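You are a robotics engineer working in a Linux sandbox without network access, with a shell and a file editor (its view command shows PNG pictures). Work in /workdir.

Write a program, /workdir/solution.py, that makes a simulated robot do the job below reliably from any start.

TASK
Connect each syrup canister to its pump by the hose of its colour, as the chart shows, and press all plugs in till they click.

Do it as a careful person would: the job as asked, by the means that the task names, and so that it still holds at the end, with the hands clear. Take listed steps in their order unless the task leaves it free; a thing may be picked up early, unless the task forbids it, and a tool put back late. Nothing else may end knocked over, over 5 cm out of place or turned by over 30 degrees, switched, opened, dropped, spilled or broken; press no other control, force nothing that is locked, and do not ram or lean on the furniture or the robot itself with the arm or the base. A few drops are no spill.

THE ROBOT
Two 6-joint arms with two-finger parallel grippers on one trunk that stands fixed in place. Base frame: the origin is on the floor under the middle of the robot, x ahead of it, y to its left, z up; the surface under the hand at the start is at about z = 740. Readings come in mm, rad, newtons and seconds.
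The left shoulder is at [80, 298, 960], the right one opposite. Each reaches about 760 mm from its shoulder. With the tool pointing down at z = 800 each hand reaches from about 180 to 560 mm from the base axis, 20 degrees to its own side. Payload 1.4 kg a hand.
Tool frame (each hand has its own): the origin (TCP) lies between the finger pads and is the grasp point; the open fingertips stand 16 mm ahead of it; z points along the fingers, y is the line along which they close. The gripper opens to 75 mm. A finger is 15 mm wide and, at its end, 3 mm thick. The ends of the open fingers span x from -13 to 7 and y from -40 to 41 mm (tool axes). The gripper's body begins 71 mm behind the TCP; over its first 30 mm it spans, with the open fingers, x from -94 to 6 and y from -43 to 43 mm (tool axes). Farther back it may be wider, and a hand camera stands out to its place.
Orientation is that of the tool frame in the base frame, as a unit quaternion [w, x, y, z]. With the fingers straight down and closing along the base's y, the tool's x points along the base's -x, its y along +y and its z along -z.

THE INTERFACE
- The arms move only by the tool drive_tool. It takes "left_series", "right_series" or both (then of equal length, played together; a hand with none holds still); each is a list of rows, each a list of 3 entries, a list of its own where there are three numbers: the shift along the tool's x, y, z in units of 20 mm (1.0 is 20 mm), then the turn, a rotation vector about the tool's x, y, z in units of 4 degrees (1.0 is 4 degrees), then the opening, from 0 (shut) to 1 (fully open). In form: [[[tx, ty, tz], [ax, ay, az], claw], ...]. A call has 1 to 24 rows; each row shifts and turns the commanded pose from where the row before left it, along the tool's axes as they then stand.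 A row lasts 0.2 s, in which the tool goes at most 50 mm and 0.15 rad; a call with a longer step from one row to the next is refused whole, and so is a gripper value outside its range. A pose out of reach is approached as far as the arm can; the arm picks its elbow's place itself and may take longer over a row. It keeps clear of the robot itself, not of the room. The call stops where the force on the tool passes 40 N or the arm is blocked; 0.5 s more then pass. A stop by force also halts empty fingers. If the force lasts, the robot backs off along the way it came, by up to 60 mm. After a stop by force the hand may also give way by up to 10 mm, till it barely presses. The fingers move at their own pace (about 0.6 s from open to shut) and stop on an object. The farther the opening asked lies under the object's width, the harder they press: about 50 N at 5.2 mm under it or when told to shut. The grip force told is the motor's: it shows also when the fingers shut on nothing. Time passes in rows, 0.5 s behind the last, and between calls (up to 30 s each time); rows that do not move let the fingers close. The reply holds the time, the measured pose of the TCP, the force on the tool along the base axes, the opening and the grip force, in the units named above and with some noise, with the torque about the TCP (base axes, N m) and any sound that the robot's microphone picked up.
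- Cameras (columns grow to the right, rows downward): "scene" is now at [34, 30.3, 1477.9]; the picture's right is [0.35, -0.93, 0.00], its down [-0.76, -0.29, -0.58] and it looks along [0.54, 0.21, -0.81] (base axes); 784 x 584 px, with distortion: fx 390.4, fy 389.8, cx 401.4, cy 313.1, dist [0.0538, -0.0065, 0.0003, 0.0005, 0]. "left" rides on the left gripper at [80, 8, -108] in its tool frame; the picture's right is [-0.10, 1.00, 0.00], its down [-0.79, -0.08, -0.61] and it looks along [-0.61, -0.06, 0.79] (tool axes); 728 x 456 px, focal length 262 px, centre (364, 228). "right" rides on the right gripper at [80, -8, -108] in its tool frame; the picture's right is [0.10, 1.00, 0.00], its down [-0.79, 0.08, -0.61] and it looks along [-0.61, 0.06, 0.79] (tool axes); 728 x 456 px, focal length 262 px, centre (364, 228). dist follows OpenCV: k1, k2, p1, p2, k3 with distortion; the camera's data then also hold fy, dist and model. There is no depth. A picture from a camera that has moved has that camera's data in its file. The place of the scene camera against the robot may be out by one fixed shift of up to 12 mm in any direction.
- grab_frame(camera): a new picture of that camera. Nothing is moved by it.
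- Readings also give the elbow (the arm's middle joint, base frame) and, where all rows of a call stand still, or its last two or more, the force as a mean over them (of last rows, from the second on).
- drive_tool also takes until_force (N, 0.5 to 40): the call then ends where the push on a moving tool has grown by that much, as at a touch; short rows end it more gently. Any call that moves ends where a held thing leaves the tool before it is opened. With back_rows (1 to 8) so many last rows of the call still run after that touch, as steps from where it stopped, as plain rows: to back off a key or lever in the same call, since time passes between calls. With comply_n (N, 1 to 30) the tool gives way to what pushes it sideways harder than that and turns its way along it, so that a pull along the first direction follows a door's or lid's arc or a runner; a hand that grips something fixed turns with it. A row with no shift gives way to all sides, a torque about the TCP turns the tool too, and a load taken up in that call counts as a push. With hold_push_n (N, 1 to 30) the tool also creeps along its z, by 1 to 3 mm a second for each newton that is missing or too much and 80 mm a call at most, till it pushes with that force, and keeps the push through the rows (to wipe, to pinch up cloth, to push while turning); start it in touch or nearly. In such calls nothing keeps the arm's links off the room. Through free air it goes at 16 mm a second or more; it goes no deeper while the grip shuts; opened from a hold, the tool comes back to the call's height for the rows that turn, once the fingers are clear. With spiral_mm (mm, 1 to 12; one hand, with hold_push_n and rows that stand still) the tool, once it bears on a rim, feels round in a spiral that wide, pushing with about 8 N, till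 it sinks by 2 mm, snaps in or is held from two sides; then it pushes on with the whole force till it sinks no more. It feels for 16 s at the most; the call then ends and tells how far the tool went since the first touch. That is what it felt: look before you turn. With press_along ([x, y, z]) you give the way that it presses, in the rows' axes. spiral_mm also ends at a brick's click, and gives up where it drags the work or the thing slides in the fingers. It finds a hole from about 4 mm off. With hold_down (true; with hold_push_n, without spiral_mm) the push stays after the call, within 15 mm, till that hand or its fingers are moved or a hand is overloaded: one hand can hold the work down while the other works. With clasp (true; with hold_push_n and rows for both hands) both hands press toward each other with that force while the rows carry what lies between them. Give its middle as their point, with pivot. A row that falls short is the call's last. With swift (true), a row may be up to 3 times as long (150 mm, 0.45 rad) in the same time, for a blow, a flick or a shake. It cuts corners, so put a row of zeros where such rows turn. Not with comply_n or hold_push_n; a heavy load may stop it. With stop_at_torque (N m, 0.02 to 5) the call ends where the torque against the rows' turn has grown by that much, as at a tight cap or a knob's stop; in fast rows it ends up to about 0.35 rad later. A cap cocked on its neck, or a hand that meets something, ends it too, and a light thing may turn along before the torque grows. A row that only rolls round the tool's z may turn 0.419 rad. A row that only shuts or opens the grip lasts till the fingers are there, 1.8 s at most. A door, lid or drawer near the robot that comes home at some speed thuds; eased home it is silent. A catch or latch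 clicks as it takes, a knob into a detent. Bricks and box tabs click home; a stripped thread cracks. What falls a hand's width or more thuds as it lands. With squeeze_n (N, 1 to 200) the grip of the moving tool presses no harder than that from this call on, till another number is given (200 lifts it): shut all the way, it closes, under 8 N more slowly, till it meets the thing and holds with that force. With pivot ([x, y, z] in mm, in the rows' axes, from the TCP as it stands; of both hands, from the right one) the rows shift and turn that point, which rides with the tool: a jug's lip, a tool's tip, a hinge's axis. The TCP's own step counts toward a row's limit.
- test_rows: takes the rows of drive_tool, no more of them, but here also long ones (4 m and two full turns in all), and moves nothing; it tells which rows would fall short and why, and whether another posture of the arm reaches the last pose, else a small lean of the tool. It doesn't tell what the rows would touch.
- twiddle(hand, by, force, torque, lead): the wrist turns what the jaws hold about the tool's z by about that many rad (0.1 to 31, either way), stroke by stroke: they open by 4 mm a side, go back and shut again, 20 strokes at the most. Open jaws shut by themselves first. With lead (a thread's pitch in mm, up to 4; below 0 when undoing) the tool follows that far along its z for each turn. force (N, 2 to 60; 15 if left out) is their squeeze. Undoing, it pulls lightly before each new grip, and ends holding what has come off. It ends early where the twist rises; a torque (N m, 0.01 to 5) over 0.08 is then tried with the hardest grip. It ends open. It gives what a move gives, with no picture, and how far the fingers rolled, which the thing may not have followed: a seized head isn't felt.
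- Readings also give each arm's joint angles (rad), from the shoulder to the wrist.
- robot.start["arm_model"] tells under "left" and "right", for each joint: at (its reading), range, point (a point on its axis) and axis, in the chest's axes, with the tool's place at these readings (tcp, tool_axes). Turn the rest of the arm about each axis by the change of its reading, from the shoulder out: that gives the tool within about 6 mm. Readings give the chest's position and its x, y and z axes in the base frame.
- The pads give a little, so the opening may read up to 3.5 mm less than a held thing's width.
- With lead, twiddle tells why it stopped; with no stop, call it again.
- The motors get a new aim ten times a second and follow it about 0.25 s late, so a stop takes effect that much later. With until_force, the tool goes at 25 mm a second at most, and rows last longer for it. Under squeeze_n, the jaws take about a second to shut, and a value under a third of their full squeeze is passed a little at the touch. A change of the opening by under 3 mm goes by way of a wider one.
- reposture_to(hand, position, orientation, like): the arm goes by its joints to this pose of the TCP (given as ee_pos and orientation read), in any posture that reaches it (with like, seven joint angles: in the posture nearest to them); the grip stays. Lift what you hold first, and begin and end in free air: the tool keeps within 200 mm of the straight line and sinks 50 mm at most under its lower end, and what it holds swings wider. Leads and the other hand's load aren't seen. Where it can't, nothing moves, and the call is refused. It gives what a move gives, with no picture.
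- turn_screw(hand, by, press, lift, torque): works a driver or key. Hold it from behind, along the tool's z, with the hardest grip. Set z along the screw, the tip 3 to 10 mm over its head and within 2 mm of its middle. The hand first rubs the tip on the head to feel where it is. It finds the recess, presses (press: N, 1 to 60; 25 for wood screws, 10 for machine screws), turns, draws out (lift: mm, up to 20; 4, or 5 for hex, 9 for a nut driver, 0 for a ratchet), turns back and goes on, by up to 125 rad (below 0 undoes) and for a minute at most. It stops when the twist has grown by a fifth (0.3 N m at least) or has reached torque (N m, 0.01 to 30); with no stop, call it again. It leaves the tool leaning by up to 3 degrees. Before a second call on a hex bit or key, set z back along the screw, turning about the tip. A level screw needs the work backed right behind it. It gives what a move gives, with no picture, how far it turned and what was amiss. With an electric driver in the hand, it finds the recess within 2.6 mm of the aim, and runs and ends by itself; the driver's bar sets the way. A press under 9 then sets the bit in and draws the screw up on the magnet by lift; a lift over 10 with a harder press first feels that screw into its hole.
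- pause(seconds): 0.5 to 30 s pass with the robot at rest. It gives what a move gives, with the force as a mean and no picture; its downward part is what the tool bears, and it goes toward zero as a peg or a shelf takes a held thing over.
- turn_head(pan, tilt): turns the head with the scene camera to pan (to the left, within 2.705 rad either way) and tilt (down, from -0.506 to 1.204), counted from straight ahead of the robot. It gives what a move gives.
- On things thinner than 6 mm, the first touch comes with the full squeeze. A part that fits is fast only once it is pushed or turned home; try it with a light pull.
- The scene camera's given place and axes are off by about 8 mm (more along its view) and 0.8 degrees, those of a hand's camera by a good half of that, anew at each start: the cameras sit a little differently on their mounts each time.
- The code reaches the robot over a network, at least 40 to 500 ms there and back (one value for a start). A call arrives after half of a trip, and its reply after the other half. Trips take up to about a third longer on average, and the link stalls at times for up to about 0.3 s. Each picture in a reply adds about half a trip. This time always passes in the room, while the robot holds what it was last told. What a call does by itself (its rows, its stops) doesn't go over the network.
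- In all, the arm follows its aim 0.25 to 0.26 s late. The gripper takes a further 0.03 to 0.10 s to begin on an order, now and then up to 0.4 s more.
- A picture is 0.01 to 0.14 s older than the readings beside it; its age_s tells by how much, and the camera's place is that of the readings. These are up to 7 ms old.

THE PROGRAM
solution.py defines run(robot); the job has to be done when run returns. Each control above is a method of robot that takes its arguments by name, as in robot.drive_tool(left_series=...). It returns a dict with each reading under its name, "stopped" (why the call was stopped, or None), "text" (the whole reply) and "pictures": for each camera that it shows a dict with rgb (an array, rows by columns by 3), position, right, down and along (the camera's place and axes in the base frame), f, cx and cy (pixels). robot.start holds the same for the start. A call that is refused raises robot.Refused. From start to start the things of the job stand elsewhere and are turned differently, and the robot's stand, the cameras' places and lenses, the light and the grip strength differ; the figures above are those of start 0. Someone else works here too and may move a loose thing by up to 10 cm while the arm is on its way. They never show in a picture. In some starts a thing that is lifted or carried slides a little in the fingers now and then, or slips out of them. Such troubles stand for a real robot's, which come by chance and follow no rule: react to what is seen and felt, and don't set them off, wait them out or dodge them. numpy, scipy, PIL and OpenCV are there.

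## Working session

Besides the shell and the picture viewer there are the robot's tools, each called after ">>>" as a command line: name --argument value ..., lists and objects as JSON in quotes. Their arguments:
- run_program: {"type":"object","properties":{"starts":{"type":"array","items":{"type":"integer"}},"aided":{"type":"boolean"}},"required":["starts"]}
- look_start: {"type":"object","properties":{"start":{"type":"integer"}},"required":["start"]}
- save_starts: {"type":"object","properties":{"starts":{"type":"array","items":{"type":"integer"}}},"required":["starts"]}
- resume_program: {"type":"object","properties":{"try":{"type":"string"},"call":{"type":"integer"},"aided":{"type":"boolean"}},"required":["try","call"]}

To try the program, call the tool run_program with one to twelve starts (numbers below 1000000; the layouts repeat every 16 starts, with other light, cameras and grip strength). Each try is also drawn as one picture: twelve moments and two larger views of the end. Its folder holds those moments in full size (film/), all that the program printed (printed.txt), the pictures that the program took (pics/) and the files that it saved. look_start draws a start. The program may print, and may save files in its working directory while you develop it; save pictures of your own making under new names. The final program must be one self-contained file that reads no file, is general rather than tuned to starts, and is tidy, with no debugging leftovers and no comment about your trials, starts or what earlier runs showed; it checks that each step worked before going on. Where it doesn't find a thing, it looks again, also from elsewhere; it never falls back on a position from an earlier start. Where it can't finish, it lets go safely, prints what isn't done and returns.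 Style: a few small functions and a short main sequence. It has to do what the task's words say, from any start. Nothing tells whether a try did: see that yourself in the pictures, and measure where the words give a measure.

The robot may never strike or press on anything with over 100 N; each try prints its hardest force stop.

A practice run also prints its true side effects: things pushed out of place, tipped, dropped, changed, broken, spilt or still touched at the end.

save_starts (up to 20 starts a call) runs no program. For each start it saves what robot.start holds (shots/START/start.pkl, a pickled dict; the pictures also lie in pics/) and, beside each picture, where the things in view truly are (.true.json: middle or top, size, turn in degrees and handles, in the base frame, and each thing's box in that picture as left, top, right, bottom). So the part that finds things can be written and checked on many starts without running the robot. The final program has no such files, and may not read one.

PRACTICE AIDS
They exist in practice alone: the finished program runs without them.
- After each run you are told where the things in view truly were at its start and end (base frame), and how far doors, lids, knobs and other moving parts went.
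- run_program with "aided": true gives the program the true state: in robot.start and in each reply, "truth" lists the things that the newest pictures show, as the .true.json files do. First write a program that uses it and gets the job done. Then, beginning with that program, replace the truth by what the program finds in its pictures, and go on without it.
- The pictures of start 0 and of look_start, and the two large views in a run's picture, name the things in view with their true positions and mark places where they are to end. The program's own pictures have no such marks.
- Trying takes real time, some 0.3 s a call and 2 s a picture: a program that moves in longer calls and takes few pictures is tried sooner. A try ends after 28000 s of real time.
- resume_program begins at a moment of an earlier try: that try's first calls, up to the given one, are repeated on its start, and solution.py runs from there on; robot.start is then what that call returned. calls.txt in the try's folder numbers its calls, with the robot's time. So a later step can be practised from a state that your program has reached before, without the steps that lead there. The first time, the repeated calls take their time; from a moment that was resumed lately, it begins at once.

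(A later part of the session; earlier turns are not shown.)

```bash
cd /workdir; ls; ls dev; wc -l dev/s*.py; cat dev/mk.sh; cat dev/s1_geometry.py
```

```text
dev
pics
runs
shots
solution.py
start0
ba.py
ba2.py
cal.pkl
cal1.py
cal2.py
cal3.py
colstat.py
dev_log.py
ex1.py
ex2.py
ex3.py
ex4.py
ex5.py
ex6.py
ex_common.py
kin.py
kin2.py
m.py
mk.sh
mont.py
s1_geometry.py
s2_calibration.py
s3_vision.py
s4_planning.py
s5_arm.py
s6_job.py
t_cal.py
t_cal2.py
t_cal3.py
t_cal4.py
t_dbg.py
t_held.py
t_job.py
t_notes.py
t_ov.py
t_plan.py
t_scene.py
t_shape.py
t_tri.py
t_vis.py
  178 dev/s1_geometry.py
  247 dev/s2_calibration.py
  201 dev/s3_vision.py
  279 dev/s4_planning.py
  119 dev/s5_arm.py
  312 dev/s6_job.py
 1336 total
#!/bin/bash
# mk.sh dev|final [sed-expr]: concatenates the modules, drops local imports; final also drops #dev lines
python3 - "$@" <<'PY'
import sys,re,glob
mode=sys.argv[1]; out=''
files=sorted(glob.glob('/workdir/dev/s[0-9]_*.py'))+(['/workdir/dev/dev_log.py'] if mode=='dev' else [])
for f in files:
    t=re.sub(r'^from \w+ import \*\n\n?','',open(f).read(),flags=re.M)
    if mode=='final': t=re.sub(r'^.*#dev\n','',t,flags=re.M)
    out+=t.rstrip('\n')+'\n\n\n'
out=out.rstrip('\n')+'\n'
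for extra in sys.argv[2:]: out+=extra+'\n'
open('/workdir/solution.py','w').write(out)
PY
"""Connects six syrup canisters to their pumps with the coloured hoses that the chart names.

Lengths are in mm and angles in rad. Poses are 4 x 4 matrices in the base frame.
"""
import itertools
from collections import namedtuple

import cv2
import numpy as np
from scipy.optimize import least_squares, linear_sum_assignment
from scipy.spatial.transform import Rotation

SIDES = ("left", "right")
UP = np.array([0.0, 0.0, 1.0])

# The doser, in its own frame: the origin lies on its top amid the pump sockets, x away from the robot.
ROW = 56.0 * (2.5 - np.arange(6))
MARKS = np.array([[x, y, z] for x, z in ((0, 0), (90.8, 63.7), (-50, -33.7)) for y in ROW])
MARK_NORMALS = np.array([UP] * 12 + [[-1, 0, 0]] * 6)
DOSER_HEIGHT = 60.0
NOMINAL_TABLE = 740.0

# A plug, along its axis from its middle.
PLUG_BACK, GRIP_BACK, GRIP_FRONT, PIN_TIP = -21.5, -14.5, 7.5, 20.5
GRIP_RADIUS, PIN_RADIUS, HOSE_RADIUS = 6.2, 2.8, 2.5


class Trouble(Exception):
    """A step did not work."""


# ---------------------------------------------------------------- geometry

def unit(v):
    return np.asarray(v, float) / np.linalg.norm(v)


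def turn(vector):
    return cv2.Rodrigues(np.asarray(vector, float))[0]


def turn_vector(R):
    return Rotation.from_matrix(R).as_rotvec()


def heading(angle):
    return np.array([np.cos(angle), np.sin(angle), 0.0])


def pose(R, p):
    T = np.eye(4)
    T[:3, :3], T[:3, 3] = R, p
    return T


def pose_from_axes(axes, p):
    return pose(Rotation.from_matrix(np.column_stack(axes)).as_matrix(), p)


def frame(z, x, p):
    """The pose at p with its z axis along z and its x axis as near to x as can be."""
    z = unit(z)
    x = unit(x - z * np.dot(x, z))
    return pose(np.column_stack([x, np.cross(z, x), z]), p)


def shifted(T, by):
    return pose(T[:3, :3], T[:3, 3] + by)


def invert(T):
    return pose(T[:3, :3].T, -T[:3, :3].T @ T[:3, 3])


def apply(T, points):
    return np.asarray(points, float) @ T[:3, :3].T + T[:3, 3]


def gap(A, B):
    """The distance and the angle between two poses."""
    cosine = (np.trace(A[:3, :3].T @ B[:3, :3]) - 1) / 2
    return np.linalg.norm(A[:3, 3] - B[:3, 3]), np.arccos(np.clip(cosine, -1, 1))


class Linkage:
    """The kinematics of one arm."""

    def __init__(self, start, side):
        model, joints = start["arm_model"][side], [0, 1, 3, 4, 5, 6]
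        chest = np.array(start["chest position"])
        self.q0 = np.array(model["at"])[joints]
        self.low, self.high = np.array(model["range"])[joints].T
        self.points = np.array(model["point"])[joints] + chest
        self.axes = np.array([unit(a) for a in np.array(model["axis"])[joints]])
        self.tool0 = pose_from_axes(model["tool_axes"], model["tcp"] + chest)
        T, P, A = self.chain(np.array([0, 0, 1, 1, 1, 0]) * np.pi / 2)
        self.sign = A[0, 2].round()
        self.base = np.array([P[0, 0], P[0, 1], P[1, 2]])
        self.shoulder, self.upper = P[1, 0] - P[0, 0], P[2, 2] - P[1, 2]
        self.fore, self.link = (P[3] - P[2])[[0, 2]], P[3, 2] - P[4, 2]
        self.wrist = apply(invert(T), [P[5, 0], P[5, 1], P[4, 2]])

    def chain(self, q):
        """The tool's pose, a point on each joint's axis, and these axes."""
        R, p, points, axes = np.eye(3), np.zeros(3), [], []
        for point, axis, angle in zip(self.points, self.axes, q - self.q0):
            points.append(R @ point + p)
            axes.append(R @ axis)
            R = R @ turn(axis * angle)
            p = points[-1] - R @ point
        return pose(R, p) @ self.tool0, np.array(points), np.array(axes)

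    def tool(self, q):
        return self.chain(q)[0]

    def jacobian(self, q, point):
        """How a point in the tool's frame moves with each joint."""
        T, P, A = self.chain(q)
        return np.cross(A, apply(T, point) - P).T

    def solve(self, T):
        """The joint angles of a tool pose, elbow up, or None if it is too far."""
        W = apply(T, self.wrist) - self.base
        azimuth = np.arctan2(W[1], W[0])
        R = turn(-azimuth * UP) @ T[:3, :3]
        lean, pitch = np.arcsin(np.clip(R[1, 2], -1, 1)), np.arctan2(-R[0, 2], -R[2, 2])
        x = (turn([0, pitch, 0]) @ turn([lean, 0, 0])).T @ R[:, 0]
        out = np.hypot(W[0], W[1]) - self.shoulder + self.link * np.sin(pitch)
        rise, fore = W[2] + self.link * np.cos(pitch), np.hypot(*self.fore)
        cosine = (out ** 2 + rise ** 2 - self.upper ** 2 - fore ** 2) / (2 * self.upper * fore)
        if abs(cosine) > 1:
            return None
        bend = np.arccos(cosine)
        q2 = np.arctan2(out, rise) - np.arctan2(fore * np.sin(bend), self.upper + fore * np.cos(bend))
        q3 = bend + np.arctan2(self.fore[1], self.fore[0])
        return np.array([self.sign * azimuth, q2, q3, pitch + np.pi - q2 - q3,
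                         np.pi / 2 - self.sign * lean, -self.sign * np.arctan2(-x[1], -x[0])])

    def key(self, q):
        """A posture as the TCP's place, the sum of the three pitch joints and the last two angles."""
        return np.r_[self.tool(q)[:3, 3], q[1:4].sum(), q[4:]]

    def key_for(self, T):
        """The key that comes nearest to a tool pose, even if that is out of reach."""
        wrist = apply(T, self.wrist)
        q = self.solve(shifted(T, self.base + 300 * unit((wrist - self.base) * [1, 1, 0]) - wrist))
        return np.r_[T[:3, 3], q[1:4].sum(), np.clip(q[4:], self.low[4:] + 0.15, self.high[4:] - 0.15)]

    def reach(self, q, key):
        """The posture of a key, sought from q on, or None. The wrist pitches only as far as it can, and a place that
        is too far is drawn in."""
        q, point = np.r_[q[:4], key[4:]], key[:3]
        for _ in range(20):
            pitch = key[3] - q[1] - q[2]
            q[3] = np.clip(pitch, self.low[3] + 0.05, self.high[3] - 0.05)
            T, P, A = self.chain(q)
            if q[2] < 0.62:
                point = point - 10 * unit((point - self.base) * [1, 1, 0])
            elif np.linalg.norm(point - T[:3, 3]) < 1:
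                return q
            J = np.cross(A, T[:3, 3] - P).T
            step = np.linalg.lstsq(J[:, :3] - np.outer(J[:, 3], [0, 1, 1]) * (q[3] == pitch), point - T[:3, 3], rcond=None)[0]
            q[:3] += step / max(1, abs(step).max() / 0.3)
            q[2] = max(q[2], 0.6)
        return None

    def margin(self, q):
        """How far the joints stay from their limits and from a straight elbow."""
        return -1.0 if q is None else min((q - self.low).min(), (self.high - q).min(), q[2] - 0.5)

    def weight(self, q):
        """A rough figure for the torque of the arm's weight on each joint, in N m."""
        T, P, A = self.chain(q)
        wrist = apply(T, self.wrist)
        centres = np.array([(P[1] + P[2]) / 2, (P[2] + P[3]) / 2, (P[3] + wrist) / 2, wrist, apply(T, [-38, 0, -90])])
        carried = np.triu(np.ones((6, 6)))[:, 1:] * [1.2, 0.9, 0.45, 0.4, 0.8]
        moment = carried @ centres - carried.sum(1)[:, None] * P
        return (np.cross(moment, -0.00981 * UP) * A).sum(1)
```

```bash
cd /workdir; cat dev/s2_calibration.py
```

```text
from s1_geometry import *

# ---------------------------------------------------------------- cameras and their calibration

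class Shot:
    """A picture without distortion. Its camera truly stands at T, and is read to stand at read."""

    def __init__(self, camera, picture, play=0.0):
        self.camera, self.play = camera, play
        self.rgb, self.f = np.ascontiguousarray(picture["rgb"]), picture["f"]
        self.centre = np.array([picture["cx"], picture["cy"]])
        if "dist" in picture:
            K = np.array([[self.f, 0, self.centre[0]], [0, self.f, self.centre[1]], [0, 0, 1]])
            lens = K * [1, picture["fy"] / self.f, 1]
            self.rgb = cv2.undistort(self.rgb, lens, np.array(picture["dist"], float), None, K)
        self.read = pose_from_axes([picture[k] for k in ("right", "down", "along")], picture["position"])
        self.T = self.read
        self.marks, self.pixels = [], np.zeros((0, 2))
        self.colours = None

    def project(self, points, T=None):
        Q = apply(invert(self.T if T is None else T), points)
        return Q[..., :2] / np.maximum(Q[..., 2:], 1) * self.f + self.centre

    def rays(self, pixels):
        """The lines of sight, scaled to a depth of 1 mm."""
        flat = (np.asarray(pixels) - self.centre) / self.f
        return flat @ self.T[:3, :2].T + self.T[:3, 2]

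    def depth_at(self, pixels, z):
        """The depth at which the lines of sight come down to the height z."""
        return (self.T[2, 3] - z) / np.maximum(-self.rays(pixels)[..., 2], 1e-6)

    def on_plane(self, pixels, z):
        return self.T[:3, 3] + self.rays(pixels) * self.depth_at(pixels, z)[..., None]

    def inside(self, pixels, border=4):
        return np.all((pixels > border) & (pixels < np.array(self.rgb.shape[1::-1]) - border), axis=-1)

    def sensitivity(self, points, T):
        """How the pixels of points change as the camera at T shifts and turns about the base axes."""
        arms = points - T[:3, 3]
        Q = arms @ T[:3, :3]
        rows = (T[:3, :2].T - (Q[:, :2] / Q[:, 2:])[:, :, None] * T[:3, 2]) * (self.f / Q[:, 2])[:, None, None]
        return np.concatenate([-rows, np.cross(rows, arms[:, None])], axis=2)


def nudged(T, twist):
    return pose(turn(twist[3:]) @ T[:3, :3], T[:3, 3] + twist[:3])


def dark_spots(rgb):
    """The middles of small dark patches on a light ground."""
    grey = cv2.GaussianBlur(rgb.astype(np.float32).mean(2), (0, 0), 0.6)
    ground = cv2.morphologyEx(grey, cv2.MORPH_CLOSE, cv2.getStructuringElement(cv2.MORPH_ELLIPSE, (27, 27)))
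    dark = 1 - grey / np.maximum(ground, 1)
    count, labels, stats, _ = cv2.connectedComponentsWithStats(((dark > 0.35) & (ground > 70)).astype(np.uint8))
    spots = [[-1e4, -1e4]]
    for i, (x, y, w, h, area) in enumerate(stats):
        if 3 <= area <= 600 and area >= 0.5 * w * h and max(w, h) <= 34 and min(x, y) >= 3:
            window = np.s_[y - 2:y + h + 2, x - 2:x + w + 2]
            patch = cv2.dilate((labels[window] == i).astype(np.uint8), np.ones((3, 3)))
            m = cv2.moments(np.clip(dark[window] - 0.15, 0, 1) * patch)
            spots.append([x - 2 + m["m10"] / m["m00"], y - 2 + m["m01"] / m["m00"]])
    return np.array(spots)


def distances(a, b):
    return np.linalg.norm(a[:, None] - b[None], axis=-1)


def find_doser(shot):
    """The doser's rough pose from its two rows of sockets in a scene picture, or None."""
    spots = dark_spots(shot.rgb)
    places = shot.on_plane(spots, NOMINAL_TABLE + DOSER_HEIGHT)
    best, found = 6.5, None
    for a, b in zip(*np.nonzero(abs(distances(places, places) - 56) < 4)):
        along = places[a] - places[b]
        R = turn(np.arctan2(-along[0], along[1]) * UP)
        for mark in MARKS[:5] if along[1] > 40 else []:
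            T = pose(R, places[a] - R @ mark)
            score = np.exp(-(distances(shot.project(apply(T, MARKS[:12])), spots).min(1) / 3) ** 2).sum()
            if score > best:
                best, found = score, T
    return found


def fingertip_pixels(shots, expected):
    """Where the tips of the open fingers show; they are dark in all pictures of their hand."""
    brightest = np.sort([s.rgb.mean(2) for s in shots], axis=0)[-2].astype(np.float32)
    tips = []
    for u, v in expected.astype(int):
        window = cv2.resize(brightest[v - 30:v + 30, u - 30:u + 30], None, fx=4, fy=4)
        dark = window < (np.percentile(window, 5) + np.percentile(window, 80)) / 2
        _, labels, stats, _ = cv2.connectedComponentsWithStats(dark.astype(np.uint8))
        rows, columns = np.nonzero(labels == 1 + stats[1:, 4].argmax())
        top = rows < rows.min() + 10
        tips.append(np.array([columns[top].mean() - 1.5, rows[top].mean() - 1.5]) / 4 + [u - 30, v - 30])
    return np.array(tips)


class Calibration:
    """Fits the doser's pose, the errors of the joints and those of the camera mounts to all pictures."""

    MOUNT = {"scene": slice(4, 10), "left": slice(10, 16), "right": slice(28, 34)}
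    OFFSET = {"left": slice(16, 22), "right": slice(34, 40)}
    SAG = {"left": slice(22, 28), "right": slice(40, 46)}
    SHAKE = np.diag([0.3] * 3 + [0.001] * 3) ** 2
    PIXEL = 0.2
    FINGERTIPS = np.array([[5.0, -39.0, 15.0], [5.0, 39.0, 15.0]])

    def __init__(self, start):
        self.linkage = {s: Linkage(start, s) for s in SIDES}
        self.mount = {s: invert(self.linkage[s].tool0) @ Shot(s, start["pictures"][s]).read for s in SIDES}
        arm = np.r_[np.zeros(12), np.radians([0, 0.04, 0.14, 0.25, 0.5, 0])]
        arm_spread = np.r_[3, 3, 7, [0.008] * 3, [0.03] * 6, np.radians([0.01, 0.04, 0.08, 0.2, 0.4, 0.3])]
        self.prior = np.r_[1e3, 0, NOMINAL_TABLE + DOSER_HEIGHT, np.zeros(7), arm, arm]
        self.spread = np.r_[25, 25, 5, 0.05, 10, 10, 15, [0.014] * 3, arm_spread, arm_spread]
        self.x, self.covariance = self.prior.copy(), np.diag(self.spread ** 2)
        self.shots, self.fingertips, self.covered = [], {}, []

    def begin(self, doser):
        self.x[:4] = self.prior[:4] = np.r_[doser[:3, 3], turn_vector(doser[:3, :3])[2]]

    @property
    def doser(self):
        return pose(turn(self.x[3] * UP), self.x[:3])

    @property
    def table(self):
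        return self.x[2] - DOSER_HEIGHT

    def joint_error(self, side, q, play):
        """What the joints truly have more than they read."""
        weight = self.linkage[side].weight(q)
        slack = np.radians([0, 0, 0, 0.09, 0.13, 0]) * np.tanh(weight / 0.1) + np.r_[play, np.zeros(5)]
        return self.x[self.OFFSET[side]] + self.x[self.SAG[side]] * weight + slack

    def mounted(self, camera, T):
        error = self.x[self.MOUNT[camera]]
        return T @ pose(turn(error[3:]), error[:3])

    def camera(self, name, read, play=0.0):
        """A camera's true pose, and how it moves against the doser with each fitted figure."""
        G = np.zeros((6, len(self.x)))
        if name == "scene":
            T = self.mounted(name, read)
        else:
            linkage = self.linkage[name]
            q = linkage.solve(read @ invert(self.mount[name]))
            tool, P, A = linkage.chain(q + self.joint_error(name, q, play))
            T = self.mounted(name, tool @ self.mount[name])
            G[:, self.OFFSET[name]] = np.vstack([np.cross(A, T[:3, 3] - P).T, A.T])
            G[:, self.SAG[name]] = G[:, self.OFFSET[name]] * linkage.weight(q)
        G[:, self.MOUNT[name]] = np.kron(np.eye(2), T[:3, :3])
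        G[:3, :3], G[:, 3] = -np.eye(3), -np.r_[np.cross(UP, T[:3, 3] - self.x[:3]), UP]
        return T, G

    def facing(self, T):
        """The uncovered marks that a camera at T faces."""
        sight = T[:3, 3] - apply(self.doser, MARKS)
        length = np.linalg.norm(sight, axis=1)
        steep = (sight * (MARK_NORMALS @ self.doser[:3, :3].T)).sum(1) > 0.17 * length
        return np.setdiff1d(np.nonzero(steep & (sight @ T[:3, 2] < -0.45 * length))[0], self.covered)

    def match(self, shot):
        """Tells which dark spot is which mark: each likely pair is grown by the next likeliest, and the best set wins."""
        T, G = self.camera(shot.camera, shot.read, shot.play)
        marks, spots = self.facing(T), dark_spots(shot.rgb)
        points, prior = apply(self.doser, MARKS[marks]), G @ self.covariance @ G.T + 4 * self.SHAKE

        def surprise(twist, C):
            J = shot.sensitivity(points, nudged(T, twist))
            miss = spots[None] - shot.project(points, nudged(T, twist))[:, None]
            S = J @ C @ J.transpose(0, 2, 1) + 0.25 * np.eye(2)
            return np.einsum("msi,mij,msj->ms", miss, np.linalg.inv(S), miss), np.log(np.linalg.det(S))[:, None], J, miss

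        def grow(pair):
            mine, theirs, twist, score = [], [], np.zeros(6), 0.0
            far, loose, J, miss = first
            while not mine or (far[pair] + loose[pair[0], 0] < 12 and pair[0] not in mine and pair[1] not in theirs):
                score += 12 - far[pair] - loose[pair[0], 0]
                mine, theirs = mine + [pair[0]], theirs + [pair[1]]
                H = J[mine].reshape(-1, 6)
                C = np.linalg.inv(np.linalg.inv(prior) + H.T @ H / 0.25)
                twist = C @ H.T @ (miss[mine, theirs].ravel() + H @ twist) / 0.25
                far, loose, J, miss = surprise(twist, C)
                far[mine], far[:, theirs] = np.inf, np.inf
                pair = np.unravel_index((far + loose).argmin(), far.shape)
            return score, mine, theirs

        if len(marks):
            first = surprise(np.zeros(6), prior)
            seeds = sorted(map(tuple, np.argwhere(first[0] < 16)), key=lambda pair: first[0][pair])[:80]
            _, mine, theirs = max(map(grow, seeds), default=(0, [], []))
            shot.marks, shot.pixels = marks[mine], spots[theirs]

    def misfit(self, shot, T):
        """The covariance, the sensitivity and the residuals of a picture's marks; stray marks weigh less."""
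        points = apply(self.doser, MARKS[shot.marks])
        J, e = shot.sensitivity(points, T).reshape(-1, 6), (shot.pixels - shot.project(points, T)).ravel()
        stray = e - J @ np.linalg.solve(J.T @ J + np.diag([1e-3] * 3 + [20] * 3), J.T @ e)
        return J @ self.SHAKE @ J.T + np.diag(self.PIXEL ** 2 + stray ** 2), J, e

    def refit(self, rounds=3):
        for _ in range(rounds):
            H = np.diag(self.spread ** -2)
            g = H @ (self.prior - self.x)
            for shot in self.shots:
                T, G = self.camera(shot.camera, shot.read, shot.play)
                S, J, e = self.misfit(shot, T)
                W = np.linalg.solve(S, J @ G).T
                H, g = H + W @ J @ G, g + W @ e
            for side, (shot, pixels) in self.fingertips.items():
                T, part = self.mounted(side, self.mount[side]), self.MOUNT[side]
                J = shot.sensitivity(self.FINGERTIPS, T).reshape(-1, 6) @ np.kron(np.eye(2), T[:3, :3]) / 0.5
                H[part, part] += J.T @ J
                g[part] += J.T @ (pixels - shot.project(self.FINGERTIPS, T)).ravel() / 0.5
            self.covariance = np.linalg.inv(H)
            self.x += self.covariance @ g

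    def place(self, shot):
        """Sets a picture's true pose and gives the shift that its own marks add to the model."""
        T, _ = self.camera(shot.camera, shot.read, shot.play)
        shot.T = T
        if len(shot.marks):
            S, J, e = self.misfit(shot, T)
            shot.T = nudged(T, self.SHAKE @ J.T @ np.linalg.solve(S, e))
        shot.correction = shot.T @ invert(T)

    def learn(self, shot):
        """Adds a picture. A camera's first one must show both ends of the row, so that no socket is mistaken."""
        self.match(shot)
        known = any(s.camera == shot.camera for s in self.shots)
        good = len(shot.marks) >= 3 if known else len(shot.marks) >= 8 and {0, 5} <= {m % 6 for m in shot.marks}
        if good:
            self.shots.append(shot)
            self.refit(2)
        elif not known:
            shot.marks = []
        self.place(shot)
        return good

    def learn_fingertips(self, side, shots):
        expected = shots[0].project(self.FINGERTIPS, self.mount[side])
        self.fingertips[side] = shots[0], fingertip_pixels(shots, expected)
        self.refit()
```

```bash
cd /workdir; cat dev/s3_vision.py
```

```text
from s2_calibration import *

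# ---------------------------------------------------------------- hoses and plugs in pictures

# Each colour's range of hue in degrees, and the saturation at which a pixel is half covered by it.
HUES = {"red": (345, 374, 0.42), "orange": (14, 36, 0.47), "yellow": (36, 62, 0.45),
        "green": (85, 165, 0.24), "blue": (198, 242, 0.24), "purple": (250, 325, 0.22)}

# Boxes in the doser's frame, as their lowest and highest corners.
HOUSING = np.array([[-51, -172, -60], [36, 172, 0]])
CANISTERS = np.array([[64, -166, -60], [117, 166, 64]])
RACK = np.array([[36, -195, -60], [135, 195, -45]])
CHART = np.array([[190, -290, -60], [320, 290, 230]])

Plug = namedtuple("Plug", "centre pin quality")


def sight_hits(shot, pixels, doser, box):
    """Whether the lines of sight pass through a box of the doser."""
    origin, rays = apply(invert(doser), shot.T[:3, 3]), shot.rays(pixels) @ doser[:3, :3] + 1e-9
    ends = (box[:, None] - origin) / rays
    return np.maximum(ends.min(0).max(1), 0) < ends.max(0).min(1)


def colour_cover(rgb):
    """For each colour, how much of each pixel it covers."""
    hue, saturation, value = cv2.split(cv2.cvtColor(rgb.astype(np.float32), cv2.COLOR_RGB2HSV))
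    vivid = np.clip((saturation * value - 12) / 10, 0, 1)
    return {colour: np.clip((saturation - half) / 0.25 + 0.5, 0, 1) * vivid * ((hue - low) % 360 < high - low)
            for colour, (low, high, half) in HUES.items()}


def sort_colours(shot, doser, table_outline):
    """Notes where a picture shows hoses, and where it cannot tell: on dark parts and on other coloured things."""
    shot.colours, shot.unclear = colour_cover(shot.rgb), shot.rgb.max(2) < 75
    for colour, cover in shot.colours.items():
        rows, columns = np.nonzero(cover)
        pixels = np.c_[columns, rows]
        spots = shot.on_plane(pixels, doser[2, 3] - DOSER_HEIGHT)
        other = (room_on_table(table_outline, spots) < -60) | sight_hits(shot, pixels, doser, CHART)
        for box in (CANISTERS, HOUSING - [[0, 0, 0], [0, 0, 1]])[:2 if colour == "blue" else 1]:
            other |= sight_hits(shot, pixels, doser, box + [[-2], [2]])
        shot.unclear[rows, columns] |= other | (cover[rows, columns] > 0.3)
        cover[rows[other], columns[other]] = 0


def find_table(shot, doser):
    """The table top's edges, as rows (a, b, c) with a x + b y + c the distance inward."""
    x, y = np.mgrid[0:1000:5, -1200:1200:5]
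    pixels = shot.project(np.stack([x, y, np.full(x.shape, doser[2, 3] - DOSER_HEIGHT)], -1))
    top = cv2.remap(shot.rgb, pixels.astype(np.float32), None, cv2.INTER_LINEAR).astype(np.float32) + 1
    ahead = (abs(x - doser[0, 3] + 100) < 30) & (abs(y - doser[1, 3]) < 150)
    ratio = top / np.median(top[ahead], axis=0)
    alike = (ratio.min(2) > 0.55) & (np.ptp(ratio, axis=2) < 0.09)
    _, labels = cv2.connectedComponents(cv2.morphologyEx(alike.astype(np.uint8), cv2.MORPH_OPEN, np.ones((3, 3))))
    parts = [k for k in np.unique(labels[(abs(x - doser[0, 3] + 20) < 90) & (abs(y - doser[1, 3]) < 400)]) if k]
    surface = np.isin(labels, parts)
    corners = cv2.convexHull(np.c_[x[surface], y[surface]].astype(np.int32))
    corners = cv2.approxPolyDP(corners, 8, True)[:, 0].astype(float)
    inward = np.array([unit(d) for d in np.roll(corners, -1, 0) - corners]) @ [[0, 1], [-1, 0]]
    return np.c_[inward, -(inward * corners).sum(1)]


def room_on_table(outline, points):
    return (np.asarray(points)[..., :2] @ outline[:, :2].T + outline[:, 2]).min(-1)


RING = np.array([[np.cos(a), np.sin(a)] for a in np.arange(24) * np.pi / 12])
PLUG_SHAPES = [[(GRIP_FRONT, GRIP_RADIUS), (GRIP_BACK, GRIP_RADIUS), (PLUG_BACK, 3.0)],
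               [(PLUG_BACK, HOSE_RADIUS), (PLUG_BACK - 6, HOSE_RADIUS)],
               [(GRIP_FRONT, PIN_RADIUS), (PIN_TIP, PIN_RADIUS)]]


def beyond_outline(shot, centre, pin, pixels):
    """How many pixels each pixel lies outside the coloured part of a plug and the start of its hose."""
    sight = centre + GRIP_FRONT * pin - shot.T[:3, 3]
    across = unit(np.cross(pin, sight))
    ring = RING @ [across, np.cross(pin, across)]
    side = unit(np.diff(shot.project([centre, centre + across]), axis=0)[0])
    normals = RING @ [side, [-side[1], side[0]]]
    reach = normals @ pixels.T
    grip, hose, steel = ((reach - (normals @ shot.project(np.vstack([centre + s * pin + r * ring for s, r in shape])).T)
                          .max(1, keepdims=True)).max(0) for shape in PLUG_SHAPES)
    return np.maximum(np.minimum(grip, hose), -steel if sight @ pin < 0 else -np.inf)


def pin_direction(yaw, dip):
    return heading(yaw) * np.cos(dip) - UP * np.sin(dip)


def resting_height(dip):
    """How high a plug's middle is when it touches the table with its pin dipped so far."""
    return max(s * np.sin(dip) + r * abs(np.cos(dip))
               for s, r in ((PIN_TIP, PIN_RADIUS), (GRIP_FRONT, 6.5), (GRIP_BACK, 6.5)))


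class Patch:
    """The pixels of a picture round a plug."""

    def __init__(self, shot, colour, centre):
        self.shot, self.scale = shot, shot.f / max((centre - shot.T[:3, 3]) @ shot.T[:3, 2], 40)
        size = 36 * self.scale * np.linalg.norm(shot.rays(shot.project(centre)))
        self.step = int(size / 28) + 1
        offsets = np.arange(-int(size), int(size) + 1, self.step)
        grid = np.stack(np.meshgrid(offsets, offsets), -1).reshape(-1, 2)
        pixels = (shot.project(centre).astype(int) + grid)[np.hypot(*grid.T) < size]
        pixels = pixels[shot.inside(pixels, 1)]
        at = pixels[:, 1], pixels[:, 0]
        own, unclear, rgb = shot.colours[colour][at], shot.unclear[at], shot.rgb[at].astype(float)
        core, ground = own > 0.7 * own.max(initial=0.1), (own == 0) & ~unclear
        telling = (own > 0.1) | ~unclear
        if core.sum() > 3 and ground.sum() > 3:
            parts = np.linalg.lstsq(np.c_[np.median(rgb[core], 0), np.median(rgb[ground], 0)], rgb.T, rcond=None)[0]
            own = np.clip((parts[0] / np.maximum(parts.sum(0), 0.1) - 0.5) * 1.5 + 0.5, 0, 1)
        self.pixels, self.cover = pixels[telling], own[telling]

    def outside(self, centre, pin, slip=(0, 0, 0)):
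        return beyond_outline(self.shot, centre, pin, self.pixels + np.array(slip[:2]) * self.scale) - slip[2] * self.scale

    def misfit(self, *plug):
        return 0.5 - 0.5 * np.tanh(self.outside(*plug) / (0.7 + 0.3 * self.step)) - self.cover

    def quality(self, *plug):
        """1 where the colour fills the plug's outline and nothing near it, 0 or less where they differ."""
        outside = self.outside(*plug)
        area = 380 * (self.scale / self.step) ** 2
        wrong = (self.misfit(*plug)[outside < 6 * self.scale] ** 2).sum()
        return (self.cover[outside < 0].sum() - wrong) / max((outside < 0).sum(), 0.6 * area)


def fit_plug(shots, colour, guess, table):
    """The plug's pose that best explains its outline in the pictures, resting on the table if they allow that."""
    patches = [Patch(s, colour, guess.centre) for s in shots]
    slips = np.array([[4, 4, 0.8] if s.camera == "scene" and len(shots) > 1 else [0.4, 0.4, 0.4] for s in shots])

    def residuals(x):
        pin, own = pin_direction(*x[3:5]), x[5:].reshape(-1, 3)
        lift = (x[2] - table - resting_height(x[4])) / 0.5
        rest = lift if len(shots) == 1 else np.sign(lift) * np.sqrt(8 * np.log1p(lift ** 2 / 8))
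        lean = np.sign(x[4]) * np.sqrt(2 * np.log1p((x[4] / 0.08) ** 2)) + min(x[4], 0) / 0.1
        return np.concatenate([p.misfit(x[:3], pin, s) for p, s in zip(patches, own)] + [(own / slips).ravel(), [rest, lean]])

    x = np.r_[guess.centre, np.arctan2(guess.pin[1], guess.pin[0]), -np.arcsin(guess.pin[2]), np.zeros(slips.size)]
    x = least_squares(residuals, x, x_scale=np.r_[1, 1, 1, 0.08, 0.08, slips.ravel()], max_nfev=25, ftol=1e-4).x
    pin = pin_direction(*x[3:5])
    return Plug(x[:3], pin, np.mean([p.quality(x[:3], pin, s) for p, s in zip(patches, x[5:].reshape(-1, 3))]))


def triangulate(shots, plugs):
    """The plug that looks in each of two pictures as the plug found there does."""
    eyes = [shot.T[:3, 3] for shot in shots]
    sights = [unit(plug.centre - eye) for plug, eye in zip(plugs, eyes)]
    across = [np.eye(3) - np.outer(sight, sight) for sight in sights]
    centre = np.linalg.solve(sum(across) + 0.01 * np.eye(3), sum(A @ eye for A, eye in zip(across, eyes)) + 0.01 * plugs[1].centre)
    pin = np.cross(*(unit(np.cross(sight, plug.pin)) for sight, plug in zip(sights, plugs)))
    return Plug(centre, unit(pin * np.sign(pin @ across[1] @ plugs[1].pin) + 0.05 * plugs[1].pin), 0)


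def thick_spots(shot, colour, table):
    """The pixels at which a hose of this colour is as thick as a plug."""
    mask = cv2.resize(shot.colours[colour], None, fx=2, fy=2) > 0.45
    radius = cv2.distanceTransform(mask.astype(np.uint8), cv2.DIST_L2, 5) / 2
    rows, columns = np.nonzero((radius > 1) & (radius >= cv2.dilate(radius, np.ones((5, 5)))))
    pixels = np.c_[columns, rows] / 2 - 0.25
    size = radius[rows, columns] * shot.depth_at(pixels, table + 7) / shot.f
    found = []
    for i in np.argsort(abs(size - 7)):
        if 4.0 < size[i] < 12 and all(np.linalg.norm(pixels[i] - p) > 2.5 * radius[rows[i], columns[i]] for p in found):
            found.append(pixels[i])
    return found


def guess_plug(shot, colour, pixel, table):
    """The best fit in one picture of a plug that shows at this pixel."""
    patch, guesses = Patch(shot, colour, shot.on_plane(pixel, table + 10)), []
    for dip in (0, 0.8):
        middle = shot.on_plane(pixel, table + resting_height(dip) + 3.5 * np.sin(dip))
        pins = [pin_direction(yaw, dip) for yaw in np.arange(16) * np.pi / 8]
        costs = [(patch.misfit(middle + 3.5 * pin, pin) ** 2).sum() for pin in pins]
        pin = pins[np.argmin(costs)]
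        guesses.append((min(costs) * (1 + dip / 4), Plug(middle + 3.5 * pin, pin, 0)))
    plug = fit_plug([shot], colour, min(guesses, key=lambda g: g[0])[1], table)
    other = fit_plug([shot], colour, flipped(plug, table), table)
    return max(plug, other, key=lambda p: p.quality)


def flipped(plug, table):
    pin = unit(plug.pin * [-1, -1, 0])
    return Plug(np.r_[(plug.centre - 5 * plug.pin + 5 * pin)[:2], table + 6.5], pin, 0)


def find_plugs(shot, colour, table, near=None):
    """The loose plugs of a colour in a picture, best first."""
    pixels = thick_spots(shot, colour, table)
    if near is not None:
        pixels = sorted(pixels, key=lambda p: np.linalg.norm(shot.on_plane(p, table + 7) - near))
    plugs = []
    for plug in sorted((guess_plug(shot, colour, p, table) for p in pixels[:5]), key=lambda p: -p.quality):
        if plug.quality > 0.45 and all(np.linalg.norm(plug.centre - p.centre) > 20 for p in plugs):
            plugs.append(plug)
    return plugs
```

```bash
cd /workdir; cat dev/s4_planning.py
```

```text
from s3_vision import *

# ---------------------------------------------------------------- planning

# The robot's own plate and the feet of its arms, as boxes in the base frame.
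ROBOT = np.array([[[-250, -432, 890], [152, 432, 918]],
                  [[0, 248, 918], [122, 352, 1005]], [[0, -352, 918], [122, -248, 1005]]])
FINGER = np.array([[4, 2, 14, 2], [-7, 2, 14, 2], [0, 6, -14, 6], [-33, 6, -17, 6],
                   [-3, 10, -42, 9], [-59, 10, -48, 9], [-6, 12, -66, 12], [-85, 12, -79, 12]], float)
HAND = np.array([[-8, 30, -85, 14], [-8, -30, -85, 14], [-80, 30, -85, 14], [-80, -30, -85, 14],
                 [-44, 0, -115, 42], [-44, 0, -166, 40], [40, 0, -104, 15], [80, 0, -108, 22]], float)
FINGER_CORNERS = np.array([[6, 0, 16], [-9, 0, 16]])
HELD_OPENING, FULL_DEPTH, HOVER = 12.0, 5.7, 45.0

# Angles between the fingers and the pin, each with what speaks against it.
INSERTING_ANGLES = [(np.radians(a), c) for a, c in ((55, 0), (60, 0.5), (50, 0.5), (65, 2), (44, 1.5))]
MOVING_ANGLES = [(np.radians(a), c) for a, c in ((90, 0), (75, 0), (105, 0), (60, 0.3), (120, 0.5),
                                                  (-90, 0), (-75, 0), (-105, 0), (-60, 0.5), (-120, 0.5))]
TWISTS = sorted(((skew / 18) ** 2 + abs(roll) / 80, np.radians(skew), np.radians(roll))
                for skew in (0, 10, -10, 20, -20, 30, -30) for roll in (0, 13, -13, 25, -25, 50, -50, 80, -80, 115, -115, 150, -150))

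Hold = namedtuple("Hold", "cost place held q opening")
Plan = namedtuple("Plan", "cost side plug angle grasp goal seats")
NO_HOLD = Hold(np.inf, None, None, None, None)


def cheapest(options, default=None):
    return min((o for o in options if o and o[0] < np.inf), key=lambda o: o[0], default=default)


def plug_in_hand(angle, depth=FULL_DEPTH):
    """A held plug's frame in the tool's: z runs along the pin, and x across it to the fingertips, depth beyond."""
    pin = np.array([np.sin(angle), 0, np.cos(angle)])
    deep = np.sign(angle) * np.array([-pin[2], 0, pin[0]])
    return frame(pin, deep, pin * ((FINGER_CORNERS @ pin).max() - 2.5) + deep * ((FINGER_CORNERS @ deep).max() - depth))


def box_gaps(points, boxes):
    beyond = np.maximum(boxes[:, 0] - points[:, None], points[:, None] - boxes[:, 1])
    return np.linalg.norm(np.maximum(beyond, 0), axis=2).min(1)


class Room:
    """What stands and lies round the arms."""

    def __init__(self, calibration):
        self.calibration, self.linkage = calibration, calibration.linkage
        self.outline, self.hoses, self.seated, self.loose_ends = None, {}, {}, {}

    def socket(self, number):
        return apply(self.calibration.doser, MARKS[number])

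    def sockets_of(self, colour):
        return [number for number, own in self.seated.items() if own == colour]

    def arches(self):
        """Points along the hoses that rise from sockets, to their other socket or to their loose end."""
        points = [[0, 0, -1e4]]
        for colour in HUES:
            ends = [self.socket(number) + 30 * UP for number in self.sockets_of(colour)]
            ends += [self.loose_ends[colour]] if len(ends) == 1 and colour in self.loose_ends else []
            for t in np.linspace(0, np.pi, 12) if len(ends) == 2 else []:
                rise = max(135 - 0.35 * np.linalg.norm(ends[0] - ends[1]), 40)
                points.append((ends[0] + ends[1]) / 2 + (ends[0] - ends[1]) / 2 * np.cos(t) + UP * rise * np.sin(t))
        return np.array(points)

    def balls(self, side, q, opening):
        """Balls that fill the fingers, the hand and the forearm; the first four are the fingertips."""
        T, P, _ = self.linkage[side].chain(q)
        finger = FINGER + [0, opening / 2, 0, 0]
        hand = np.vstack([np.stack([finger, finger * [1, -1, 1, 1]], 1).reshape(-1, 4), HAND])
        return np.vstack([apply(T, hand[:, :3]), P[3], (P[3] + P[2]) / 2]), np.r_[hand[:, 3], 42, 38], P

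    def strain(self, side, q, opening, wish=15.0, arches=None):
        """0 for a posture with room to spare, more for a tight one, and infinite for one that cannot be."""
        margin = self.linkage[side].margin(q)
        if margin < 0.04:
            return np.inf
        centres, radii, P = self.balls(side, q, opening)
        plugs = [MARKS[number] + [[-7, -7, 0], [7, 7, 32]] for number in self.seated]
        gaps = np.minimum(box_gaps(centres, ROBOT), box_gaps(apply(invert(self.calibration.doser), centres),
                                                             np.array([HOUSING, CANISTERS, RACK, CHART] + plugs)))
        gaps[:-2] = np.minimum(gaps[:-2], distances(centres[:-2], np.linspace(P[1], P[2], 6)).min(1) - 42)
        gaps, heights = gaps - radii, centres[:, 2] - radii - self.calibration.table
        if gaps.min() < 2 or heights.min() < -3.5:
            return np.inf
        cost = 2 * max(0, 1 - margin / 0.3) ** 2 + (np.maximum(0, 1 - np.minimum(gaps, heights)[4:] / wish) ** 2).sum()
        if arches is not None:
            cost += 0.3 * np.clip(1 - (distances(centres, arches).min(1) - radii) / 30, 0, 2).sum()
        return cost

    def clutter(self, plug, colour):
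        """How much other hoses and the table's edge speak against gripping a plug where it lies."""
        others = np.vstack([np.full((1, 3), 1e4)] + [p for c, p in self.hoses.items() if c != colour])
        along, _, aside = apply(invert(frame(np.cross(plug.pin, UP), plug.pin, plug.centre)), others).T
        nearest = np.hypot(np.maximum(abs(along + 12) - 24, 0), aside).min()
        return 3 * np.clip(2 - nearest / 15, 0, 1) + max(0, 2 - room_on_table(self.outline, plug.centre) / 25) ** 2

    def sweep(self, side, a, keys, b):
        """Postures that lead from a through the keys to b, with the TCP going straight from each to the next."""
        linkage, path = self.linkage[side], [a]
        keys = [linkage.key(a), *keys, linkage.key(b)]
        for u, v in zip(keys, keys[1:]):
            for key in np.linspace(u, v, int(max(np.linalg.norm((v - u)[:3]) / 35, abs(v - u)[3:].max() / 0.25)) + 2)[1:]:
                path.append(linkage.reach(path[-1], key))
                if path[-1] is None:
                    return None
        return path + [b]

    def rated(self, side, path, opening, cost=0.0):
        """A path with its cost."""
        if path is None:
            return None
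        arches = self.arches()
        for q in path[1:-1]:
            cost += 0.15 + self.strain(side, q, opening, 45, arches) / 3
            if cost == np.inf:
                return None
        return cost, path

    def route(self, side, a, b, opening):
        """A free way for the empty hand: direct, or up, round the arm's foot and down."""
        linkage = self.linkage[side]
        keys = np.linspace(linkage.key(a), linkage.key(b), 5)
        x, y = (keys[[0, -1], :2] - linkage.base[:2]).T
        bearings, radii = np.linspace(*np.arctan2(y, x), 5), np.linspace(*np.hypot(x, y), 5)
        paths = [list(np.linspace(a, b, int(abs(a - b).max() / 0.12) + 2))]
        for height, limits in itertools.product((130, 220, 310), ((0, 1e3), (340, 480))):
            out = np.r_[radii[0], np.clip(radii[1:-1], *limits), radii[-1]]
            round_ = linkage.base[:2] + (out * [np.cos(bearings), np.sin(bearings)]).T
            paths.append(self.sweep(side, a, np.c_[round_, np.maximum(keys[:, 2], self.calibration.table + height), keys[:, 3:]], b))
        best = cheapest(self.rated(side, path, opening) for path in paths)


def hold(room, side, held, place, opening, cost=0.0, arches=None):
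    """How the hand would hold a plug at a place; it must also be able to hover over it."""
    tool, linkage = place @ invert(held), room.linkage[side]
    q = linkage.solve(tool)
    cost += room.strain(side, q, opening, arches=arches)
    if cost < np.inf:
        cost += room.strain(side, linkage.solve(shifted(tool, HOVER * UP)), opening + 12) / 2
    return Hold(cost, place, held, q, opening)


def lying(plug, skew=0.0, roll=0.0):
    """The frame in which to grip a plug from above."""
    return frame(turn(skew * UP) @ plug.pin, -UP, plug.centre) @ pose(turn(roll * UP), np.zeros(3))


def plan_grasp(room, side, plug, angle):
    """The best way to take a plug. A hand that leans aside reaches less deep, for one finger meets the table first."""
    best, height = NO_HOLD, max(plug.centre[2] - room.calibration.table, 6.5)
    for cost, skew, roll in TWISTS:
        if cost >= best.cost:
            break
        place = lying(plug, skew, roll)
        depth = min(FULL_DEPTH, (height - 9 * abs(place[2, 1])) / max(-place[2, 0], 0.1))
        if depth > 2.8 and place[2, 0] < 0.35:
            cost += 0.7 * (FULL_DEPTH - depth)
            best = cheapest([best, hold(room, side, plug_in_hand(angle, depth), place, 22 + 22 * abs(skew), cost)], best)
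    return best


def plan_seat(room, side, socket, angle):
    """The best way to hold a plug in a socket."""
    arches, ahead, held = room.arches(), room.calibration.doser[:3, 0], plug_in_hand(angle)
    return cheapest((hold(room, side, held, frame(-UP, turn(bearing * UP) @ ahead, room.socket(socket) + GRIP_FRONT * UP),
                          26, bearing ** 2 / 2, arches) for bearing in np.radians(np.arange(-105, 106, 15))), NO_HOLD)


class Planner:
    """Plans how a plug of a colour gets into a socket: straight away, or by way of a better place on the table."""

    def __init__(self, room, colour, socket):
        self.room, self.colour, self.socket = room, colour, socket
        self.anchor = next(map(room.socket, room.sockets_of(colour)), None)
        self.seats = {(side, angle): plan_seat(room, side, socket, angle) for side in SIDES for angle, _ in INSERTING_ANGLES}
        self.stages = None

    def direct(self, plug, sides, angles=INSERTING_ANGLES):
        plans = []
        for side, (angle, cost) in itertools.product(sides, angles):
            seat = self.seats[side, angle]
            if cost + seat.cost < min((p.cost for p in plans), default=np.inf):
                grasp = plan_grasp(self.room, side, plug, angle)
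                plans.append(Plan(cost + seat.cost + grasp.cost, side, plug, angle, grasp, seat._replace(held=grasp.held), True))
        return cheapest(plans)

    def ease(self, plug):
        """The cost of taking a plug from a place to the socket, with 12 mm to spare toward the doser."""
        angle = INSERTING_ANGLES[0][0]
        place = shifted(lying(plug), 12 * self.room.calibration.doser[:3, 0])
        costs = [hold(self.room, side, plug_in_hand(angle), place, 26, self.seats[side, angle].cost).cost for side in SIDES]
        return min(costs) + self.room.clutter(plug, self.colour) if min(costs) < np.inf else np.inf

    def find_stages(self):
        """Places before the doser from which a plug is easily taken, best first."""
        doser, stages = self.room.calibration.doser, []
        middle = 0 if self.anchor is None else apply(invert(doser), self.anchor)[1]
        for x, y, yaw in itertools.product((-110, -135, -160), np.arange(-300, 301, 30), np.arange(90, 271, 22.5)):
            plug = Plug(apply(doser, [x, middle + y, 6.5 - DOSER_HEIGHT]), doser[:3, :3] @ heading(np.radians(yaw)), 1)
            cost = 0.0
            if self.anchor is not None:
                out = (plug.centre - self.anchor) * [1, 1, 0]
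                cost = ((np.linalg.norm(out) - 185) / 25) ** 2 + 8 * (1 - unit(out) @ plug.pin)
            if cost < 4:
                stages.append((cost + self.ease(plug), plug))
        return sorted((s for s in stages if s[0] < np.inf), key=lambda s: s[0])

    def staged(self, plug, sides):
        self.stages = self.find_stages() if self.stages is None else self.stages
        plans = []
        for side, (angle, cost) in itertools.product(sides, MOVING_ANGLES + INSERTING_ANGLES[2::2]):
            grasp = plan_grasp(self.room, side, plug, angle)
            for ease, stage in self.stages:
                known = 5 + cost + grasp.cost + ease
                if known >= min((p.cost for p in plans), default=np.inf):
                    break
                if np.linalg.norm(stage.centre - plug.centre) > 25 or stage.pin @ plug.pin < 0.9:
                    goal = hold(self.room, side, grasp.held, lying(stage), 26)
                    plans.append(Plan(known + goal.cost, side, plug, angle, grasp, goal, False))
        return cheapest(plans)

    def best(self, plug, sides=SIDES):
        plan = self.direct(plug, sides)
        return plan if plan and plan.cost < 5.5 else cheapest([plan, self.staged(plug, sides)])

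    def revised(self, plan, plug):
        """The plan for a plug that is now known better; it keeps its angle if that still does."""
        same = plan.seats and self.direct(plug, [plan.side], [a for a in INSERTING_ANGLES if a[0] == plan.angle])
        return same if same and same.cost < plan.cost + 0.5 else self.best(plug, [plan.side])

    def landings(self, plan, onward):
        """Where the loose end may come down, and the way in which the held plug is then to point; each with its cost."""
        room, place, doser = self.room, plan.goal.place, self.room.calibration.doser
        if not plan.seats:
            return [(c, place[:3, 3] - length * place[:3, 2], place[:3, 2]) for c, length in ((0, 230), (2, 160))]
        body = np.median(np.vstack([room.hoses[self.colour], plan.plug.centre]), axis=0)
        options = []
        for side, (x, y) in itertools.product((1, -1), ((-130, 150), (-150, 120), (-115, 190), (-155, 170))):
            out = doser[:3, :3] @ [x, side * y, 0]
            spot = np.r_[(place[:3, 3] + out)[:2], room.calibration.table + 15]
            cost = min(onward.ease(Plug(spot, unit(unit(out) - UP), 1)), 8) + 8 * max(0, -unit(out) @ place[:3, 0] - 0.6)
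            cost += 5 * (side * (body - place[:3, 3]) @ doser[:3, 1] < 0) + max(0, 3 - room_on_table(room.outline, spot) / 20) ** 2
            options.append((cost, spot, -side * doser[:3, 1]))
        return options

    def trails(self, plan, a, b, onward):
        """Ways that lift a loose hose clear of the table and lay it out behind the held plug."""
        linkage, doser, table = self.room.linkage[plan.side], self.room.calibration.doser, self.room.calibration.table
        start, end = linkage.key(a), linkage.key(b)
        x, y, _ = apply(invert(doser), start[:3])
        front, pin = apply(doser, [min(x, -150), y, 0]), (linkage.tool(a) @ plan.grasp.held)[:3, 2]
        for (cost, spot, way), height, share in itertools.product(self.landings(plan, onward), (280, 240, 200), (1, 0.6)):
            keys = [linkage.key_for(frame(direction, -UP, np.r_[point[:2], table + height]) @ invert(plan.grasp.held))
                    for direction, point in ((pin + 0.8 * way, front), (share * way + (1 - share) * pin, spot + 100 * way))]
            halfway = (keys[1] + end) / 2
            halfway[2] = max(halfway[2], end[2] + 30)
            yield cost + (280 - height) / 20 + 4 * (1 - share), keys + [halfway]

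    def swings(self, plan, a, b):
        """Ways that do not stretch a hose whose other end is connected."""
        start, end = (self.room.linkage[plan.side].key(q) for q in (a, b))
        for pull, height in itertools.product((0.15, 0.35, 0.5), (215, 235) if plan.seats else (80, 130, 180)):
            keys = np.array([start, end])
            keys[0, :2] += pull * (self.anchor - start[:3])[:2]
            keys[:, 2] = np.maximum(keys[:, 2], self.room.calibration.table + height)
            yield max(0, distances(keys[:, :3], self.anchor[None] + 30 * UP).max() - 215) / 10, keys

    def carry(self, plan, a, b, onward):
        """The way of the held plug from the posture a to b."""
        options = self.trails(plan, a, b, onward) if self.anchor is None else self.swings(plan, a, b)
        best = np.inf, None
        for cost, keys in sorted(options, key=lambda o: o[0]):
            if 2 * cost + 5 < best[0]:
                path = self.room.sweep(plan.side, a, keys, b)
                best = cheapest([best, self.room.rated(plan.side, path, HELD_OPENING, 2 * cost)], best)
        return best[1]
```

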